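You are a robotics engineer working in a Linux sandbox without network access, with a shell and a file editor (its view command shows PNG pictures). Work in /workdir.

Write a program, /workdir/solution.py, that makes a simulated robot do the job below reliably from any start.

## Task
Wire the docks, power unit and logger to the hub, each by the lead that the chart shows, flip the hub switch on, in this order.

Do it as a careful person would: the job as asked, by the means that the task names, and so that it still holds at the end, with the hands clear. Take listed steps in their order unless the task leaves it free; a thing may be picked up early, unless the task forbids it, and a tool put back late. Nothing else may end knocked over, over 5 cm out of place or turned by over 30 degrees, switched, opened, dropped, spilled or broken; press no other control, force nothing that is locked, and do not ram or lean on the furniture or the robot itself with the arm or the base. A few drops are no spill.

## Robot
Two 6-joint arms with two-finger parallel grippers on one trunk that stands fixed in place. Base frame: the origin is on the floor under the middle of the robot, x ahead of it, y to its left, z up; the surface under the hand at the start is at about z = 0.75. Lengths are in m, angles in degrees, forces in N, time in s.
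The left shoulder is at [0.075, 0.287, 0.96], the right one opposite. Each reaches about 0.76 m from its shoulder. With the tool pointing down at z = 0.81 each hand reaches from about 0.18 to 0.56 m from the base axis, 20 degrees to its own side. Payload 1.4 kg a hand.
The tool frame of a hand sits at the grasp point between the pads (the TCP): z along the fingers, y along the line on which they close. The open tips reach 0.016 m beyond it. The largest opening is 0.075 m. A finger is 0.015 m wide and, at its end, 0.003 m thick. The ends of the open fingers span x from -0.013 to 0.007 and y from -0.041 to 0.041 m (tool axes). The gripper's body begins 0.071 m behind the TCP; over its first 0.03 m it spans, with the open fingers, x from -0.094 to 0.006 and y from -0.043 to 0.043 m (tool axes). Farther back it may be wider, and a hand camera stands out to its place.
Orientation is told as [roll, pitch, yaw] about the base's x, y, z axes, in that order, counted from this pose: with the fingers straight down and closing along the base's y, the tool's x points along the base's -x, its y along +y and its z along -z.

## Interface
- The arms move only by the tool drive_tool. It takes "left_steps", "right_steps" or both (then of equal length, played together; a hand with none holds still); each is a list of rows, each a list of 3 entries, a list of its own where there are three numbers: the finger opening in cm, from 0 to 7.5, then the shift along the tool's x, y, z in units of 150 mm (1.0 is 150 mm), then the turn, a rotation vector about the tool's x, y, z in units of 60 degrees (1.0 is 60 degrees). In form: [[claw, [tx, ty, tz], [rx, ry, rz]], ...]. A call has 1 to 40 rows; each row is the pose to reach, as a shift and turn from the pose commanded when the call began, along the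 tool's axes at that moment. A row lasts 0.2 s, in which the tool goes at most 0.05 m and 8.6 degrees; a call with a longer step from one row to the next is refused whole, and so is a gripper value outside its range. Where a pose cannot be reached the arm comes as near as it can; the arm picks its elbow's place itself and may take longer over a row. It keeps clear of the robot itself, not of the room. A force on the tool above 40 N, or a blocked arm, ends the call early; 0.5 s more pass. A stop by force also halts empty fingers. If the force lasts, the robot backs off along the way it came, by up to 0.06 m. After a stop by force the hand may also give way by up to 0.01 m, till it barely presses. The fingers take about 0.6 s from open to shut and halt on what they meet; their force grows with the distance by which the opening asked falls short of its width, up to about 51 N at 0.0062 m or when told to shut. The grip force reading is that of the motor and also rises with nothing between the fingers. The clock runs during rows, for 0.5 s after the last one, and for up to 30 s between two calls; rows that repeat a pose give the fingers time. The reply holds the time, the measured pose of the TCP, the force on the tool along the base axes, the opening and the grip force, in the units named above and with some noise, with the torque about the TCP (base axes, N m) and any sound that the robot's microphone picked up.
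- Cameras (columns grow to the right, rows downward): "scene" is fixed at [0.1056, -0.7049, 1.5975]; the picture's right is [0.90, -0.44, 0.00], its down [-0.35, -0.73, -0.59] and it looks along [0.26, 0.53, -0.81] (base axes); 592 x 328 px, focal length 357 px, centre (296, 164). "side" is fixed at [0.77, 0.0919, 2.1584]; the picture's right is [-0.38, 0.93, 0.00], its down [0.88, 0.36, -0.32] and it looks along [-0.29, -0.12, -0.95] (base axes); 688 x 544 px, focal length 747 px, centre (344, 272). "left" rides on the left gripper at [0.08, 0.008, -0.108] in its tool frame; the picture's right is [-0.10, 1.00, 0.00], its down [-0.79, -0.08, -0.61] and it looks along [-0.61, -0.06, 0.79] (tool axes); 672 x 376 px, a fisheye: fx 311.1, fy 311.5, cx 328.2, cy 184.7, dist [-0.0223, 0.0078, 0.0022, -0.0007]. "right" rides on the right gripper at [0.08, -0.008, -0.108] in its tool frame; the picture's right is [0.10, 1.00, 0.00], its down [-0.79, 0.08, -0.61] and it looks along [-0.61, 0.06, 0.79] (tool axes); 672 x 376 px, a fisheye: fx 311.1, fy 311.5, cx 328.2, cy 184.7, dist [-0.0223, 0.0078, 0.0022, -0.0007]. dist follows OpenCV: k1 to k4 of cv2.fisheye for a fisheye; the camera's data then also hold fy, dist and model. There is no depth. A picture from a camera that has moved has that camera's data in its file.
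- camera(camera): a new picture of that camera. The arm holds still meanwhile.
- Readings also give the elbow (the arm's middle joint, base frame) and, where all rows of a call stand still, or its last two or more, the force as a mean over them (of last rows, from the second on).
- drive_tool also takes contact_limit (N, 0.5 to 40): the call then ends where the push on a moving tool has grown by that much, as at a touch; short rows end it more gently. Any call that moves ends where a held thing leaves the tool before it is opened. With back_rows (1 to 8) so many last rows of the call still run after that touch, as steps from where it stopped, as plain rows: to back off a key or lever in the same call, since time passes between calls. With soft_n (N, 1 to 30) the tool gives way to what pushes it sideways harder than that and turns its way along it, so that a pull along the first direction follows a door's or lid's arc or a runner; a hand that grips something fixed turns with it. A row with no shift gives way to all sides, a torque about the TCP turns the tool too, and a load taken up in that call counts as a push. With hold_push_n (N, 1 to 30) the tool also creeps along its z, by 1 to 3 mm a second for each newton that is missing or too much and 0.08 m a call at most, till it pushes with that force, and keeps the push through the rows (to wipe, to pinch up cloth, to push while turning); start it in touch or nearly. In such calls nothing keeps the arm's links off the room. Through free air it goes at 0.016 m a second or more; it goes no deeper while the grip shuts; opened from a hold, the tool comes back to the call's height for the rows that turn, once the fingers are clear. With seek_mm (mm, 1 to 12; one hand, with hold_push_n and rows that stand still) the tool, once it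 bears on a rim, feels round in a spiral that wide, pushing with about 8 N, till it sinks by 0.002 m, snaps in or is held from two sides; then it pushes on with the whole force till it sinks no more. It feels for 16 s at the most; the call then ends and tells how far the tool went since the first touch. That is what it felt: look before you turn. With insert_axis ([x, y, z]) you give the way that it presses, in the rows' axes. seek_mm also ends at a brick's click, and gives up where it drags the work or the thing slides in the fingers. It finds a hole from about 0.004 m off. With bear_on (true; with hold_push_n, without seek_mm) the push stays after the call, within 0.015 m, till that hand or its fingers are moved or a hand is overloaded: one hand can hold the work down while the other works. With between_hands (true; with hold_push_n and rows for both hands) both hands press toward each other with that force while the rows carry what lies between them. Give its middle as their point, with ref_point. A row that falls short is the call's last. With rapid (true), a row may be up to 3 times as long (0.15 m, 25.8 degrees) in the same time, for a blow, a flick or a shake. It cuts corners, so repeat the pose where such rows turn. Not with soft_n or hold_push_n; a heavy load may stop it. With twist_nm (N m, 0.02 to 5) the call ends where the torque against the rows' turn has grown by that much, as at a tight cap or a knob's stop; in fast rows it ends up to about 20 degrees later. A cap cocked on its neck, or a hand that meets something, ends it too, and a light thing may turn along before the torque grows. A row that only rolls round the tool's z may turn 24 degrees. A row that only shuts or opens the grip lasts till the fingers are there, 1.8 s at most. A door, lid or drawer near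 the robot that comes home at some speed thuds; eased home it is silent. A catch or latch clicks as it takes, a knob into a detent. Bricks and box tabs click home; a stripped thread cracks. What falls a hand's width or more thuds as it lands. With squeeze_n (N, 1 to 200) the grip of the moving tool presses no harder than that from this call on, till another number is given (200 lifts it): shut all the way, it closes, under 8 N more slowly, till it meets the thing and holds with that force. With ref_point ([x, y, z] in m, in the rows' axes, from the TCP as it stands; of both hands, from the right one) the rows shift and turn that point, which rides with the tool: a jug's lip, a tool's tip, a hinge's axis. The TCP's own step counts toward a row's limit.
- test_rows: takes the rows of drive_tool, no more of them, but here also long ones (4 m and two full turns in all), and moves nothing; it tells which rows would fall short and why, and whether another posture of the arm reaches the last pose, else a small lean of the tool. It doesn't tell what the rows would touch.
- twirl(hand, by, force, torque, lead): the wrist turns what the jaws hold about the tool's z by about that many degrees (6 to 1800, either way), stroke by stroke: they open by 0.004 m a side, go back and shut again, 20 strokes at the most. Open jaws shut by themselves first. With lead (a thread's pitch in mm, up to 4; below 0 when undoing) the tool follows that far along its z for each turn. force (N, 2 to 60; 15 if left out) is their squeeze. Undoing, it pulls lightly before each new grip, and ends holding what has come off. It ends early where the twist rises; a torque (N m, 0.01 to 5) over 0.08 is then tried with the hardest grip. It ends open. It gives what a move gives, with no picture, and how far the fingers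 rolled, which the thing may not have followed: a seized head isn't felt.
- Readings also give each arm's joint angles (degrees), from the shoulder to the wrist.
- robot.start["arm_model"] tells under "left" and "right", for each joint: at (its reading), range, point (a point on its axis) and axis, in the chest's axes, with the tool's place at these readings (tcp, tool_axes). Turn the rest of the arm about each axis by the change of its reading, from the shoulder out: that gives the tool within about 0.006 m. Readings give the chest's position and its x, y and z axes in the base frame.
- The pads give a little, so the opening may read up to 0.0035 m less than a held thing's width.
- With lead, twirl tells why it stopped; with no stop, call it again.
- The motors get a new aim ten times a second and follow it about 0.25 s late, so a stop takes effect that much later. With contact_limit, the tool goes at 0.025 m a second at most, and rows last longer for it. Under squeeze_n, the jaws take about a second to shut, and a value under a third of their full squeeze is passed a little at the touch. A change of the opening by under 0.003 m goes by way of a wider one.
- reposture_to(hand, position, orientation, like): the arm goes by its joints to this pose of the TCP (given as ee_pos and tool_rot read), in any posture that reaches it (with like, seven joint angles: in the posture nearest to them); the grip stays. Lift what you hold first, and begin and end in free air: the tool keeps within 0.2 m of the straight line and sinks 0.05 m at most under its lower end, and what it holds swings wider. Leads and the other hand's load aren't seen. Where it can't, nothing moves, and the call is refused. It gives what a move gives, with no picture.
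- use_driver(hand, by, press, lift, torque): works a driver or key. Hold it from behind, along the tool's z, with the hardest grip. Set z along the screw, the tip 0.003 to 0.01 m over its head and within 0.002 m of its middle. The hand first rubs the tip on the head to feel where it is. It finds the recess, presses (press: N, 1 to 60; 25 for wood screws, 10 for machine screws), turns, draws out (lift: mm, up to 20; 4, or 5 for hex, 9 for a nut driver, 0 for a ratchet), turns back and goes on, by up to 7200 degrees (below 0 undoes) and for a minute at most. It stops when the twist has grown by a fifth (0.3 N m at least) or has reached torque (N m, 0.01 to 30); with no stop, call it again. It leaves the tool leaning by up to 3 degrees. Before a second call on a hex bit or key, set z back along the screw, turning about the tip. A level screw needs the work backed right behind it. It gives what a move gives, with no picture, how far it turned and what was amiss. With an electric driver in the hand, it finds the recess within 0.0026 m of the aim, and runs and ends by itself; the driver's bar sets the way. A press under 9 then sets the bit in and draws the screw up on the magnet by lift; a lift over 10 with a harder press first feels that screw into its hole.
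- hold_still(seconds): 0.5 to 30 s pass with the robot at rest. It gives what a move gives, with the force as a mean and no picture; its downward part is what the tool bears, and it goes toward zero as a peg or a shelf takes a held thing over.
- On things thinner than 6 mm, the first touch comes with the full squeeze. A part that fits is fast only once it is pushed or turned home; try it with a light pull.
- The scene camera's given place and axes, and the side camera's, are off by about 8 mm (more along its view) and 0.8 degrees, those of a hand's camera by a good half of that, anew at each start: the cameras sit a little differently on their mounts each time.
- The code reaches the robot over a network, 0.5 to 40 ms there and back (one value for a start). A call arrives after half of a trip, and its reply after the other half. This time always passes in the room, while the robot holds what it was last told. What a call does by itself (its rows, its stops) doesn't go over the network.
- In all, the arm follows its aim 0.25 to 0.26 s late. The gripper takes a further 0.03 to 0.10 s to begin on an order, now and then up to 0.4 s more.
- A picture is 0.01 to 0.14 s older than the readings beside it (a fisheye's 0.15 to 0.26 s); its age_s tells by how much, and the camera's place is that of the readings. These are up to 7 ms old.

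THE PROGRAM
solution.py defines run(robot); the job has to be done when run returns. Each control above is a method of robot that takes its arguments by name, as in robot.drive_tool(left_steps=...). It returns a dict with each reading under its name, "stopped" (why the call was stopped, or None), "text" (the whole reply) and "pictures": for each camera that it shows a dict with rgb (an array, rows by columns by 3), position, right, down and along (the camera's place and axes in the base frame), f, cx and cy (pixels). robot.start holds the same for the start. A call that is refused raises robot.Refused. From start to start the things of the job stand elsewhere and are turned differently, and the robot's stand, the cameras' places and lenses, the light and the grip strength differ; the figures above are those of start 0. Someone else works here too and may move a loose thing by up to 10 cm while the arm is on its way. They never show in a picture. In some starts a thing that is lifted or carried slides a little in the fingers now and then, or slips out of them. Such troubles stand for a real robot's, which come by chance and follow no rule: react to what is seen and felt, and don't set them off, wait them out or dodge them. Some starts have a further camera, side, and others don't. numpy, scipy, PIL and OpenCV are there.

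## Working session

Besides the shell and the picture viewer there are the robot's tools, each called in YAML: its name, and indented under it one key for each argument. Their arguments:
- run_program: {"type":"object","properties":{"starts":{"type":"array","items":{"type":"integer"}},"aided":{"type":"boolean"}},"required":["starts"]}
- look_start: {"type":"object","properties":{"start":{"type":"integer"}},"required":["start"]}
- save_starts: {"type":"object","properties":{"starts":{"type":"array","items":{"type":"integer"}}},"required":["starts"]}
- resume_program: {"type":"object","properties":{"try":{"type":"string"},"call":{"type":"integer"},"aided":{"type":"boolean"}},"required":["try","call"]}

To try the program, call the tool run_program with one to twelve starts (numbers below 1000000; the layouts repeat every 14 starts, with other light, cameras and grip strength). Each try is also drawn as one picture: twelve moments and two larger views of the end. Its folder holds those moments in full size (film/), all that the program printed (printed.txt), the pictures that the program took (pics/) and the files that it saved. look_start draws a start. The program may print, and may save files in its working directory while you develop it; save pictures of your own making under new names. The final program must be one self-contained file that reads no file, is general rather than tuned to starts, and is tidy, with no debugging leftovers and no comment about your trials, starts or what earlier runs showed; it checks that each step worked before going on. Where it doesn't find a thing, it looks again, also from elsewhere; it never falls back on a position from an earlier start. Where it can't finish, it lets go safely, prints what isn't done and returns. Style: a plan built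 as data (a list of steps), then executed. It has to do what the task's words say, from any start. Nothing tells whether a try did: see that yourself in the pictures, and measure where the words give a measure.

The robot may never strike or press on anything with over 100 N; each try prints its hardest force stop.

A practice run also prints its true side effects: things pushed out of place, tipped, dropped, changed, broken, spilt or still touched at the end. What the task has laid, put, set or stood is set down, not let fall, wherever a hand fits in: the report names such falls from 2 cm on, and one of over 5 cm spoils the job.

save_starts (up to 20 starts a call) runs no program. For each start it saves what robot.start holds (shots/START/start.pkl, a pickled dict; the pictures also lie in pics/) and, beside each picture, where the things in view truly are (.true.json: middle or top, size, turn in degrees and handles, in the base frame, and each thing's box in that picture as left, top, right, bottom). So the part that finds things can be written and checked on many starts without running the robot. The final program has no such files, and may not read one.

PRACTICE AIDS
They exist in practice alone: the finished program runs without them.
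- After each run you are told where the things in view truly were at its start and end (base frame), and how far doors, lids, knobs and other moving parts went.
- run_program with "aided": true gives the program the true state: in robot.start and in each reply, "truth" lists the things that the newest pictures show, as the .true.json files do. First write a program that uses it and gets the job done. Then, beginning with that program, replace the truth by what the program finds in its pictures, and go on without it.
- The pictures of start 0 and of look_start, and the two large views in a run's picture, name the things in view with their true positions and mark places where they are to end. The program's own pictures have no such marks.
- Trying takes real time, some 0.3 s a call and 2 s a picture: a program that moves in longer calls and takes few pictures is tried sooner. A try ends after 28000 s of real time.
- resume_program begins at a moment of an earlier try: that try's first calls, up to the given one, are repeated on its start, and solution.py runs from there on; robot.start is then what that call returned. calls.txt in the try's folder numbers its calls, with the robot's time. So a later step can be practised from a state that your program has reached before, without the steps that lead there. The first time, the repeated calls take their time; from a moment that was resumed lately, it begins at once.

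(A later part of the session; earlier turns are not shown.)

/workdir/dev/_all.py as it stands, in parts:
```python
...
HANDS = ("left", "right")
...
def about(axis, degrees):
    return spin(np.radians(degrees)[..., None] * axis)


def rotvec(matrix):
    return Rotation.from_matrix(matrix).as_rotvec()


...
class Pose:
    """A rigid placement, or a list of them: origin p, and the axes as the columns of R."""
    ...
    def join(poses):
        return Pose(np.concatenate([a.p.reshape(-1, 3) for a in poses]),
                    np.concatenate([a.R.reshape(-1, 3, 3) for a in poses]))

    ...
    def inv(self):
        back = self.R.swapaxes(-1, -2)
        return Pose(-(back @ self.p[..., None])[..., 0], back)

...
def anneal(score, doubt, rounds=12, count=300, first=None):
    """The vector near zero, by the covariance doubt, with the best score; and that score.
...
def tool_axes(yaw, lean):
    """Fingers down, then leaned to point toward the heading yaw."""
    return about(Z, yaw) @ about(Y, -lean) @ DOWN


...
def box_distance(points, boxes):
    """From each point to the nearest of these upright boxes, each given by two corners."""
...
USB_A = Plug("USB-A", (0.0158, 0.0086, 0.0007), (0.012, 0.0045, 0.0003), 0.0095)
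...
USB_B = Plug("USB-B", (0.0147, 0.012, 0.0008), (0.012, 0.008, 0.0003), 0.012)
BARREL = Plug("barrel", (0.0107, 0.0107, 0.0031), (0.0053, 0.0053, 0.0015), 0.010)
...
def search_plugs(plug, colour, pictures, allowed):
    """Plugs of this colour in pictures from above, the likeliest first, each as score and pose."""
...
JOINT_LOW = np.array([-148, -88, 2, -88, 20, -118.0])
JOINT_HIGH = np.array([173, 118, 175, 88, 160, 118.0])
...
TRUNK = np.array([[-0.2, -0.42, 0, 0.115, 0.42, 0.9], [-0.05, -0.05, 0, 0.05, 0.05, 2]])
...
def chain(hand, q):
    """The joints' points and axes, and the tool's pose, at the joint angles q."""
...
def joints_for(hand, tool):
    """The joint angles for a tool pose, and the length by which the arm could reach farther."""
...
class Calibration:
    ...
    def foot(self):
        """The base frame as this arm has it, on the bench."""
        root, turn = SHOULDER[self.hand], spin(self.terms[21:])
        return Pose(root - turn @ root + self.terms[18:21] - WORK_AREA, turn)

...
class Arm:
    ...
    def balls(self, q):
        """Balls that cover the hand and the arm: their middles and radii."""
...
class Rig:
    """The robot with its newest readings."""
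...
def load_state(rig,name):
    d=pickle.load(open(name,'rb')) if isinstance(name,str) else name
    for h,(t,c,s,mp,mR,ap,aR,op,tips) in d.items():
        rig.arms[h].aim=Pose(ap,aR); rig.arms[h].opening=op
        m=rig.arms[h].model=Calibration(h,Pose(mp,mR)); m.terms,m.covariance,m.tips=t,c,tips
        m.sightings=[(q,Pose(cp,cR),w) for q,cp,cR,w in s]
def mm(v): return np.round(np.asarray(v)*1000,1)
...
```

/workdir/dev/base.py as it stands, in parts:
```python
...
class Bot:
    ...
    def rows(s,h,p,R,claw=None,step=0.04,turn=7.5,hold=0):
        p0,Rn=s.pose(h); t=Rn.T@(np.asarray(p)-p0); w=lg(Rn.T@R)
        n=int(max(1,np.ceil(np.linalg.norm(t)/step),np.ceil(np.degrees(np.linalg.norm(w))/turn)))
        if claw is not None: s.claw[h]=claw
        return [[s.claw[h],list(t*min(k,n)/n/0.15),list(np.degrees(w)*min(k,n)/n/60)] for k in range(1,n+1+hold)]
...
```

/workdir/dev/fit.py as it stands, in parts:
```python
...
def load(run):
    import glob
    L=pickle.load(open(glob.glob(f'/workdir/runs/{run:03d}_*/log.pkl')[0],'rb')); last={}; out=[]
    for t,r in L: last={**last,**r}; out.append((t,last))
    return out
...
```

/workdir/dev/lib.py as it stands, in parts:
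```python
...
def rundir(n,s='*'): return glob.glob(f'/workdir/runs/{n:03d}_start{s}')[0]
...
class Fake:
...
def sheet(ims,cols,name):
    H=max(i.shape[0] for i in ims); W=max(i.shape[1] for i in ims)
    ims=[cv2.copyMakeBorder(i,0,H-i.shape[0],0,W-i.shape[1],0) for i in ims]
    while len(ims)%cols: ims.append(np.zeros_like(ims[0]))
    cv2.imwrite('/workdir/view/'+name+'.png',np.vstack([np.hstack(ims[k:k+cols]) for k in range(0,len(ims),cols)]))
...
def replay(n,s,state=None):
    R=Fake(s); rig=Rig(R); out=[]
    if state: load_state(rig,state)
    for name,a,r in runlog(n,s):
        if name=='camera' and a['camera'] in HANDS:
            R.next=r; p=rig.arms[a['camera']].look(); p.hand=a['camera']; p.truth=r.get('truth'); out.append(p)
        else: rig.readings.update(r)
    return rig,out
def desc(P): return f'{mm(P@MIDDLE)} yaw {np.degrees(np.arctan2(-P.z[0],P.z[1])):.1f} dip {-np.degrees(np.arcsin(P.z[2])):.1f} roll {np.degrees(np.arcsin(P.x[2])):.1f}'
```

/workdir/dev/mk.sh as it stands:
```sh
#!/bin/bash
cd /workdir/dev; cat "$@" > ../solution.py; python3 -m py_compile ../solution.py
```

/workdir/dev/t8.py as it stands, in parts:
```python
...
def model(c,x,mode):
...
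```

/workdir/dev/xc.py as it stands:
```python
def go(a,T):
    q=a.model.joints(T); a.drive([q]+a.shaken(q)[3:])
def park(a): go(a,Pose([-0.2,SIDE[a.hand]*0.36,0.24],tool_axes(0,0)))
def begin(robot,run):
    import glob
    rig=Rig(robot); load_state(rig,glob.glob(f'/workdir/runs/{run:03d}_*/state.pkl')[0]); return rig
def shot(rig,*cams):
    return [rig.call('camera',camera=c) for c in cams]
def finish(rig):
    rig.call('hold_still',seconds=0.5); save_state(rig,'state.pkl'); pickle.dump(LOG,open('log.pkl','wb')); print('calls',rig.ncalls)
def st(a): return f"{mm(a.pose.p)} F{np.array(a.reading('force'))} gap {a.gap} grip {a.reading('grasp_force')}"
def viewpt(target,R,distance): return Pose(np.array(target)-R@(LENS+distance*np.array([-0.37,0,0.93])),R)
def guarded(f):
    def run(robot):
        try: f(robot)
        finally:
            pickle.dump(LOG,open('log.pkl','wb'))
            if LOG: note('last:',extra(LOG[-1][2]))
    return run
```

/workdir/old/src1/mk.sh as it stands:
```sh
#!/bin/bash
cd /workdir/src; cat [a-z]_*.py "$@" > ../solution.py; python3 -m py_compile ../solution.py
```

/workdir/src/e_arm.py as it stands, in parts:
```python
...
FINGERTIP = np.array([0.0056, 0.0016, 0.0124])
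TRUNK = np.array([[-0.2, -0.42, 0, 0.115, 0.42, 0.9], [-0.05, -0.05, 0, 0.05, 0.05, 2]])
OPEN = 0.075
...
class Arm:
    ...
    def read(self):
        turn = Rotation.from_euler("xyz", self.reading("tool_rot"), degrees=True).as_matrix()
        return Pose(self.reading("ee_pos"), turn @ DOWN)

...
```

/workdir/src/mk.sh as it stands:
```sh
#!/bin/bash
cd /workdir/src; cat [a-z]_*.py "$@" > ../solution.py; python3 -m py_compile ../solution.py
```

```bash
cd /workdir/dev; cat > v8.py <<'EOF'
from lib import *
import re,collections
out=pickle.load(open(rundir(21)+'/probe.pkl','rb'))
c=collections.Counter(re.sub(r'[-\d.]+','#',r)[:230] for q,q0,r in out)
for k,v in c.most_common(12): print(v,k)
EOF
python3 v8.py
```

```text
225 every row is in reach
8 left hand would fall short: row # (row #: the arm would meet the robot's body; short by # m and # degrees; no clear posture reaches the last pose from here; it does with the tool turned by [#, #, #] degrees about the base axes)
5 left hand would fall short: row #, #, #, # (row #: the arm would meet the robot's body; short by # m and # degrees; no clear posture reaches the last pose from here)
5 left hand would fall short: row #, # (row #: the arm would meet the robot's body; short by # m and # degrees; no clear posture reaches the last pose from here)
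5 left hand would fall short: row #, # (row #: the arm would meet the robot's body; short by # m and # degrees; no clear posture reaches the last pose from here; it does with the tool turned by [#, #, #] degrees about the base axes)
4 left hand would fall short: row #, #, # (row #: the arm would meet the robot's body; short by # m and # degrees; no clear posture reaches the last pose from here; it does with the tool turned by [#, #, #] degrees about the base ax
3 left hand would fall short: row # (row #: the arm would meet the robot's body; short by # m and # degrees; no clear posture reaches the last pose from here)
2 left hand would fall short: row #, #, #, #, # (row #: the arm would meet the robot's body; short by # m and # degrees; no clear posture reaches the last pose from here)
1 left hand would fall short: row # (row #: joint # at its end (# is at the shoulder); short by # m and # degrees; another posture of the arm reaches the last pose)
1 left hand would fall short: row #, #, # (row #: the arm would meet the robot's body; short by # m and # degrees; no clear posture reaches the last pose from here)
1 left hand would fall short: row #, #, #, #, #, # (row #: the arm would meet the robot's body; short by # m and # degrees; no clear posture reaches the last pose from here)
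```

```bash
cd /workdir/dev; cat > v8.py <<'EOF'
from lib import *
import re,collections
out=pickle.load(open(rundir(21)+'/probe.pkl','rb'))
R=Fake(0); rig=Rig(R); load_state(rig,'state0.pkl'); a=rig.arms['left']; a.opening=0.075; rows=[]
for q,q0,r in out:
    m,rad=a.balls(q); b=a.model.foot().inv()@m; d=box_distance(b[:-4],TRUNK)-rad[:-4]; k=d.argmin()
    bad='body' in r
    rows.append((d[k],bad,k,mm(b[k]),q.round(),r[27:60] if bad else ''))
    if 'at its end' in r: print(q.round(),r[:100])
rows.sort(key=lambda r:r[0])
print(''.join('X' if r[1] else '.' for r in rows)); print([round(1000*r[0]) for r in rows[::10]])
for r in rows:
    if r[1] and r[0]>-0.005 or (not r[1] and r[0]<0.0): print(round(r[0]*1000),*r[1:])
EOF
python3 v8.py
```

```text
[  86.   31.   92.   27.  120. -105.] left hand would fall short: row 12 (row 12: joint 4 at its end (1 is at the shoulder); short by 0.03
XXX.XXXXXXX.XX.X.X....XX...XXXXX.XX..X.XXX.X...XX.XXX.............X.................................................................................................................................................................................................
[-98, -25, -14, 2, 12, 29, 41, 55, 62, 71, 79, 92, 105, 111, 116, 127, 136, 144, 149, 158, 167, 177, 192, 208, 226, 247]
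-48 False 11 [  44.1   22.  1088.3] [ 93.  -1. 119.  45. 157.  95.] 
-22 False 13 [ 75.5  34.5 906.2] [ 87.  -7. 145. -23. 138.  24.] 
-16 False 13 [126.6 331.7 898.4] [  5.  -4. 153.  27.  67. -28.] 
-16 False 13 [ 61.9  43.6 970.8] [ 65. -27. 153.  11. 109.  91.] 
-15 False 13 [128.3 136.4 885.1] [ 36.  10. 149.  -6.  71.  40.] 
-15 False 13 [ 62.9 126.5 913.3] [ 63.  -7. 141.  54. 126.  85.] 
-14 False 16 [  80.7   24.2 1140.9] [  86.   31.   92.   27.  120. -105.] 
-12 False 5 [116.5 161.6 898. ] [ 46. -25. 142.  50.  65. -65.] 
-10 False 13 [133.4  96.9 887.7] [ 77.  11. 132.   3. 142.  10.] 
-7 False 13 [135.8 -92.5 870.6] [ 61.  36. 108.  31.  96.  96.] 
-5 False 13 [138.1 119.2 892.3] [ 67. -26. 160. -16. 145.  32.] 
-3 True 7 [140.2  99.2 897.8] [ 43. -11. 156.   3.  55. -30.]  row 11, 12 (row 11: the arm woul
0 True 7 [142.6 158.1 802.2] [ 50.  12. 154.   7.  87. -43.]  row 10, 11, 12 (row 10: the arm 
1 True 13 [ 80.2 241.7 929.2] [  9. -33. 160.  36.  98.  29.]  row 12 (row 12: the arm would me
2 True 2 [145.2 154.3 856.8] [ 43.   2. 147.  27.  79. 104.]  row 11, 12 (row 11: the arm woul
2 True 2 [145.3 410.3 899. ] [-40.  -4. 142.  51.  88.  27.]  row 12 (row 12: the arm would me
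3 True 9 [151.1 121.  873.4] [ 72.  11. 140.  43. 131. -34.]  row 10, 11, 12 (row 10: the arm 
4 True 9 [149.8  48.9 913.8] [ 59.  -2. 163. -34.  77. -50.]  row 12 (row 12: the arm would me
5 True 5 [133.3 -68.5 821. ] [71. 59. 58. 84. 90. 28.]  row 11, 12 (row 11: the arm woul
11 True 2 [153.6 225.4 825.2] [ -5.  13. 162.   9.  51.  82.]  row 12 (row 12: the arm would me
12 True 13 [ 154.7 -103.9  868.5] [ 58.  44. 127. -74.  80.  78.]  row 12 (row 12: the arm would me
14 True 13 [156.8 246.7 805.7] [ 46.  28. 152. -17. 146.   7.]  row 11, 12 (row 11: the arm woul
20 True 9 [168.3 208.5 866. ] [  47.   28.  136.   52.  115. -103.]  row 10, 11, 12 (row 10: the arm 
25 True 13 [ 74.  -97.  981.8] [73. 46. 63. 71. 97. 59.]  row 12 (row 12: the arm would me
26 True 11 [182.3 129.7 907.5] [  54.   17.  157.  -21.   94. -106.]  row 12 (row 12: the arm would me
29 True 9 [177.2 -26.5 856.2] [  64.   48.   90.   59.   81. -100.]  row 11, 12 (row 11: the arm woul
29 True 13 [ 98.8 313.3 957.3] [-17. -61. 152.  42.  51. -18.]  row 10, 11, 12 (row 10: the arm 
31 True 0 [158.9 337.1 819.1] [ -1.  27. 132.  54.  91.   8.]  row 12 (row 12: the arm would me
54 True 5 [168.1 248.1 940.6] [ 14. -49. 140.  62.  93. -11.]  row 11, 12 (row 11: the arm woul
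```

```bash
cd /workdir/dev; cat > v8.py <<'EOF'
from lib import *
out=pickle.load(open(rundir(21)+'/probe.pkl','rb'))
R=Fake(0); rig=Rig(R); load_state(rig,'state0.pkl'); a=rig.arms['left']; a.opening=0.075
a.model.terms[6:12]=0
Q=np.array([o[0] for o in out if 'at its end' not in o[2]]); bad=np.array(['body' in o[2] for o in out if 'at its end' not in o[2]])
m,rad=a.balls(Q); b=(a.model.foot().inv()@m)
best=[]
for use in (list(range(17)),[k for k in range(17) if k!=13],[k for k in range(17) if k not in (13,12)]):
  def dist(v):
    B=np.array([[-.2,-.42,v[1],v[0],.42,v[2]],[-.05,-v[3],0,v[3],v[3],2],[0,.3-v[4],.9,.06+v[4],.3+v[4],v[5]]])
    return (box_distance(b[:,use],B)-rad[use]).min(1)
  def sc(V,_): return np.array([-30*(1/(1+np.exp(np.where(bad,-1,1)*dist(v0+v)/0.004))).sum() for v in V])
  v0=np.array([.14,.82,.92,.06,.06,1.02]); v,s=anneal(sc,np.diag([.02,.04,.03,.02,.02,.04])**2,10,150); d=dist(v0+v); o=np.argsort(d)
  print(mm(v0+v),s/30); print(''.join('X' if k else '.' for k in bad[o][:80])); print(np.sort(mm(d[bad]))[-6:],np.sort(mm(d[~bad]))[:8])
EOF
python3 v8.py
```

```text
[ 163.7  793.8  846.7   -7.3   42.  1009.4] -5.7539130012048
XXXXXXXXXXXXXXXXXXXXXXXXXXXXXX.XX..XX...........................................
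[-8.4 -8.2 -6.2 -4.6  5.5  5.6] [-7.1 -0.7  1.5  6.   6.4  6.9  8.6 11.1]
[162.6 806.1 860.1  -9.   19.  984.1] -7.497406915647857
XXXXXXXXXXXXXXXXXXXXXXXXXXXX.X...X..X.................X..........X..........X...
[-3.5 12.  14.7 33.8 42.6 54.8] [-6.   4.8  7.5 10.5 12.4 13.4 15.2 17. ]
[ 165.6  808.7  860.    -8.7   49.2 1011.5] -7.782479097464971
XXXXXXXXXXXXXXXXXXXXXXXXXX.XXX...X.X..............X......X........X.............
[-3.   9.2 12.  26.8 34.3 43.7] [-9.   2.9  4.6  8.  10.5 13.4 14.5 15.9]
```

```bash
cd /workdir; cat > dev/x2.py <<'EOF'
import re
@guarded
def run(robot):
    rig=Rig(robot)
    for h in HANDS: park(rig.arms[h])
    for h,y in (('left',-0.1),('left',0.1),('left',0.25),('right',-0.1),('right',-0.45)):
      a=rig.arms[h]; a.opening=0.03; go(a,Pose([-0.17,y+0.07,0.1],tool_axes(0,0)))
      for yaw in (90,-90,60,-60,0):
        line=[]
        for lean,tilt in ((0,0),(30,0),(-30,0),(0,10),(0,20),(0,35)):
            R=about(Y,tilt)@tool_axes(yaw,lean); xs=np.arange(0.27,0.139,-0.005)
            T=Pose(np.column_stack([xs,0*xs+y,0*xs+0.766]),R); q=joints_for(h,T)[0]
            ok=((q>JOINT_LOW)&(q<JOINT_HIGH)).all(1)
            if not ok[0]: line.append('  -  '); continue
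            reads=Pose.join([chain(h,np.linspace(a.aim_q,q[0],6)[1:-1])[2],T]); steps=a.aim.inv()@reads
            steps=[[3.0,list(p/0.15),list(t/60)] for p,t in zip(steps.p,np.degrees(rotvec(steps.R)))]
            r=robot.test_rows(**{h+'_steps':steps})['text']; m=re.search(r'row (\d+): (.{0,25})',r)
            line.append(f'{xs[max(int(m[1])-6,0)]*1000:.0f}{"b" if "would meet" in m[2] else "j"} ' if m else ' all ')
        print(h,y,yaw,*line)
      park(a)
EOF
src/mk.sh dbg.py ../dev/xc.py ../dev/x2.py
```

```text
(no output)
```

run_program:
  starts: [8]

```text
start 8: the program ran to its end; ended at 35 s after 139 calls; force stops 0; side effects: none; picture: runs/022_start8/film.png
truly, at the start (base frame, m): red lead middle [0.29, 0.063, 0.752]; red plug middle [0.308, -0.1, 0.754], turned -173.0 degrees; red plug middle [0.271, 0.226, 0.754], turned 6.0 degrees; yellow lead middle [0.236, -0.393, 0.752]; yellow plug middle [0.272, -0.232, 0.754], turned -12.0 degrees; yellow plug middle [0.202, -0.553, 0.754], turned 168.0 degrees; green lead middle [0.333, 0.218, 0.752]; green plug middle [0.387, 0.063, 0.754], turned -161.0 degrees; green plug middle [0.281, 0.373, 0.754], turned 19.0 degrees; blue lead middle [0.209, -0.232, 0.753]; blue plug middle [0.177, -0.071, 0.754], turned 11.0 degrees; blue plug middle [0.241, -0.393, 0.755], turned -168.0 degrees; black lead middle [0.261, 0.131, 0.753]; black plug middle [0.282, -0.033, 0.755], turned -175.0 degrees; black plug middle [0.234, 0.294, 0.755], turned 10.0 degrees; white lead middle [0.325, -0.333, 0.753]
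truly, at the end (base frame, m): red lead middle [0.29, 0.063, 0.752]; red plug middle [0.308, -0.1, 0.754], turned -173.0 degrees; red plug middle [0.271, 0.226, 0.754], turned 6.0 degrees; yellow lead middle [0.236, -0.393, 0.752]; yellow plug middle [0.272, -0.232, 0.754], turned -12.0 degrees; yellow plug middle [0.202, -0.553, 0.754], turned 168.0 degrees; green lead middle [0.333, 0.218, 0.752]; green plug middle [0.387, 0.063, 0.754], turned -161.0 degrees; green plug middle [0.281, 0.373, 0.754], turned 19.0 degrees; blue lead middle [0.209, -0.232, 0.753]; blue plug middle [0.177, -0.071, 0.754], turned 11.0 degrees; blue plug middle [0.241, -0.393, 0.755], turned -168.0 degrees; black lead middle [0.261, 0.131, 0.753]; black plug middle [0.282, -0.033, 0.755], turned -175.0 degrees; black plug middle [0.234, 0.294, 0.755], turned 10.0 degrees; white lead middle [0.325, -0.333, 0.753]
left -0.1 90   -     -     -     -     -     -  
left -0.1 -90 205b  205b    -   195b  185b    -  
left -0.1 60 260j    -   205j  225j  190j  175b 
left -0.1 -60 200b  235b    -   190b    -     -  
left -0.1 0 170b  270b    -   165b  160b    -  
left 0.1 90   -     -   225j    -     -   200j 
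left 0.1 -90 205b  205b  205b  195b  185b  175b 
left 0.1 60 200b  255b  185b  190b  180b  175b 
left 0.1 -60 200b  235b  190b  190b  180b  175b 
left 0.1 0 170b  270b  155b  165b  160b  155b 
left 0.25 90 205b  260j  205b  195b  185b  175b 
left 0.25 -90 205b  205b  205b  195b  185b  175b 
left 0.25 60 200b  255b  185b  190b  180b  175b 
left 0.25 -60 200b  235b  190b  190b  180b  175b 
left 0.25 0 200b  270b  155b  170b  160b  155b 
right -0.1 90 205b  205b  205b  195b  185b  175b 
right -0.1 -90   -     -   225j    -     -   200j 
right -0.1 60 200b  235b  190b  190b  180b  175b 
right -0.1 -60 200b  255b  185b  190b  180b  175b 
right -0.1 0 170b  270b  155b  165b  160b  150b 
right -0.45 90 255j    -   205b  220j  185j  175b 
right -0.45 -90  all  205b   all   all   all   all 
right -0.45 60 200b  215j  190b  190b  180b  170b 
right -0.45 -60 155b  255b   all   all   all   all 
right -0.45 0 170b  210b  155b  165b  160b  155b
```

```bash
cd /workdir; python3 - <<'EOF'
p='src/e_arm.py'; s=open(p).read()
s=s.replace("TRUNK = np.array([[-0.2, -0.42, 0, 0.115, 0.42, 0.9], [-0.05, -0.05, 0, 0.05, 0.05, 2]])",
"TRUNK = np.array([[-0.2, -0.41, 0.795, 0.147, 0.41, 0.845], [-0.04, -0.04, 0, 0.04, 0.04, 2],\n                  [0, 0.26, 0.8, 0.1, 0.34, 1], [0, -0.34, 0.8, 0.1, -0.26, 1]])")
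open(p,'w').write(s)
EOF
cd dev; cat > v9.py <<'EOF'
from lib import *
ims=[]
for s in (3,12):
    rig,pics=replay(20,s)
    pickle.dump([(p.rgb,p.hand) for p in pics],open('/tmp/x.pkl','wb'))
    for h in HANDS:
        P=[p for p in pics if p.hand==h]; S=P[7:10]; ims+=[p.rgb[...,::-1] for p in S]
        for col in {'left':('red','green','black'),'right':('blue','yellow','white')}[h]:
            plug={'black':BARREL,'white':USB_B}.get(col,USB_A); t=time.time()
            f=search_plugs(plug,col,S,lambda p:(p[...,0]<0.1)&(p[...,0]>-0.27)&(abs(p[...,1])<0.6))
            print(s,col,round(time.time()-t,1)); 
            for sc,p in f: print('    ',round(sc),desc(p))
sheet(ims,3,'a')
EOF
python3 v9.py
```

```text
3 red 1.1
     157 [-121.5   47.2    4.9] yaw -175.1 dip 1.0 roll -0.3
     140 [-125.2   50.1   13.7] yaw 171.1 dip -27.2 roll 15.7
     128 [-149.4  377.8    4.3] yaw 1.8 dip 0.8 roll -0.3
3 green 0.8
     153 [-148.7  119.6    4.6] yaw -164.2 dip -0.7 roll 1.1
     66 [-173.4  450.2    4.8] yaw -3.8 dip 2.1 roll -1.3
3 black 1.4
     103 [-215.7  397.3    5.9] yaw 6.6 dip 1.6 roll 5.2
     56 [-44.9  -4.7 105.4] yaw 178.4 dip 11.8 roll -5.4
     56 [-15.4 -20.9  80.7] yaw 160.7 dip -31.3 roll -14.0
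     49 [  9.3 -33.3  52.7] yaw -4.6 dip 28.7 roll 7.8
3 blue 0.9
     168 [-153.3  -77.4    5.4] yaw -5.3 dip -0.9 roll -1.7
     114 [-188.2 -405.8    5.1] yaw 176.0 dip 1.3 roll 1.7
3 yellow 1.1
     162 [-254.8  -19.8    7.5] yaw 1.4 dip -7.8 roll 2.5
     134 [-234.8 -349.9    4.9] yaw -179.1 dip -1.0 roll -1.0
3 white 1.5
     77 [ -96.8 -388.6    6.8] yaw 173.0 dip -0.9 roll 1.0
     47 [-63.2 -60.5  15.9] yaw -15.7 dip 14.9 roll -28.4
     -4 [ 101.2 -577.2  105.5] yaw -61.3 dip 23.4 roll 8.2
     -9 [  93.6 -519.2  105. ] yaw -60.9 dip 23.6 roll 22.5
12 red 0.9
     170 [-134.1   14.9    4.3] yaw -178.0 dip 0.4 roll 0.4
     100 [-147.   345.9    6.2] yaw 0.3 dip -3.6 roll -12.1
12 green 1.6
     127 [-212.1   17.4    4.5] yaw 178.8 dip -0.7 roll 0.8
     86 [-192.   348.     5.5] yaw -2.9 dip 1.2 roll -1.2
     17 [-194.7  312.9    9.8] yaw -178.1 dip 10.4 roll -78.0
     -1 [-209.1   67.     8.8] yaw -10.9 dip -6.7 roll 80.5
12 black 1.4
     152 [-64.3  78.2   5.9] yaw 172.6 dip 0.0 roll 14.8
     85 [ 58.3 -74.6   6.2] yaw 18.7 dip 2.0 roll 6.8
     58 [  80.1 -105.1    5.7] yaw -98.4 dip -0.8 roll 1.3
     52 [-240.4  398.2  111.3] yaw -55.1 dip 2.1 roll -64.6
12 blue 0.6
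     179 [-115.8 -143.7    5.9] yaw 14.7 dip 2.3 roll -1.3
12 yellow 1.0
     170 [-174.9  -84.4    4.9] yaw -5.6 dip -0.6 roll 1.4
     111 [-209.5 -412.8    5.2] yaw 173.2 dip 1.8 roll -2.2
12 white 1.5
     88 [ -78.  -372.1    6.3] yaw -177.8 dip -0.1 roll 1.0
     50 [-80.2 -41.4  15.9] yaw -3.8 dip 8.5 roll -14.9
     10 [-220.6 -269.6    7. ] yaw -118.4 dip 1.9 roll -1.2
     10 [-226.   -24.2    6.3] yaw -4.1 dip 0.7 roll 1.1
```

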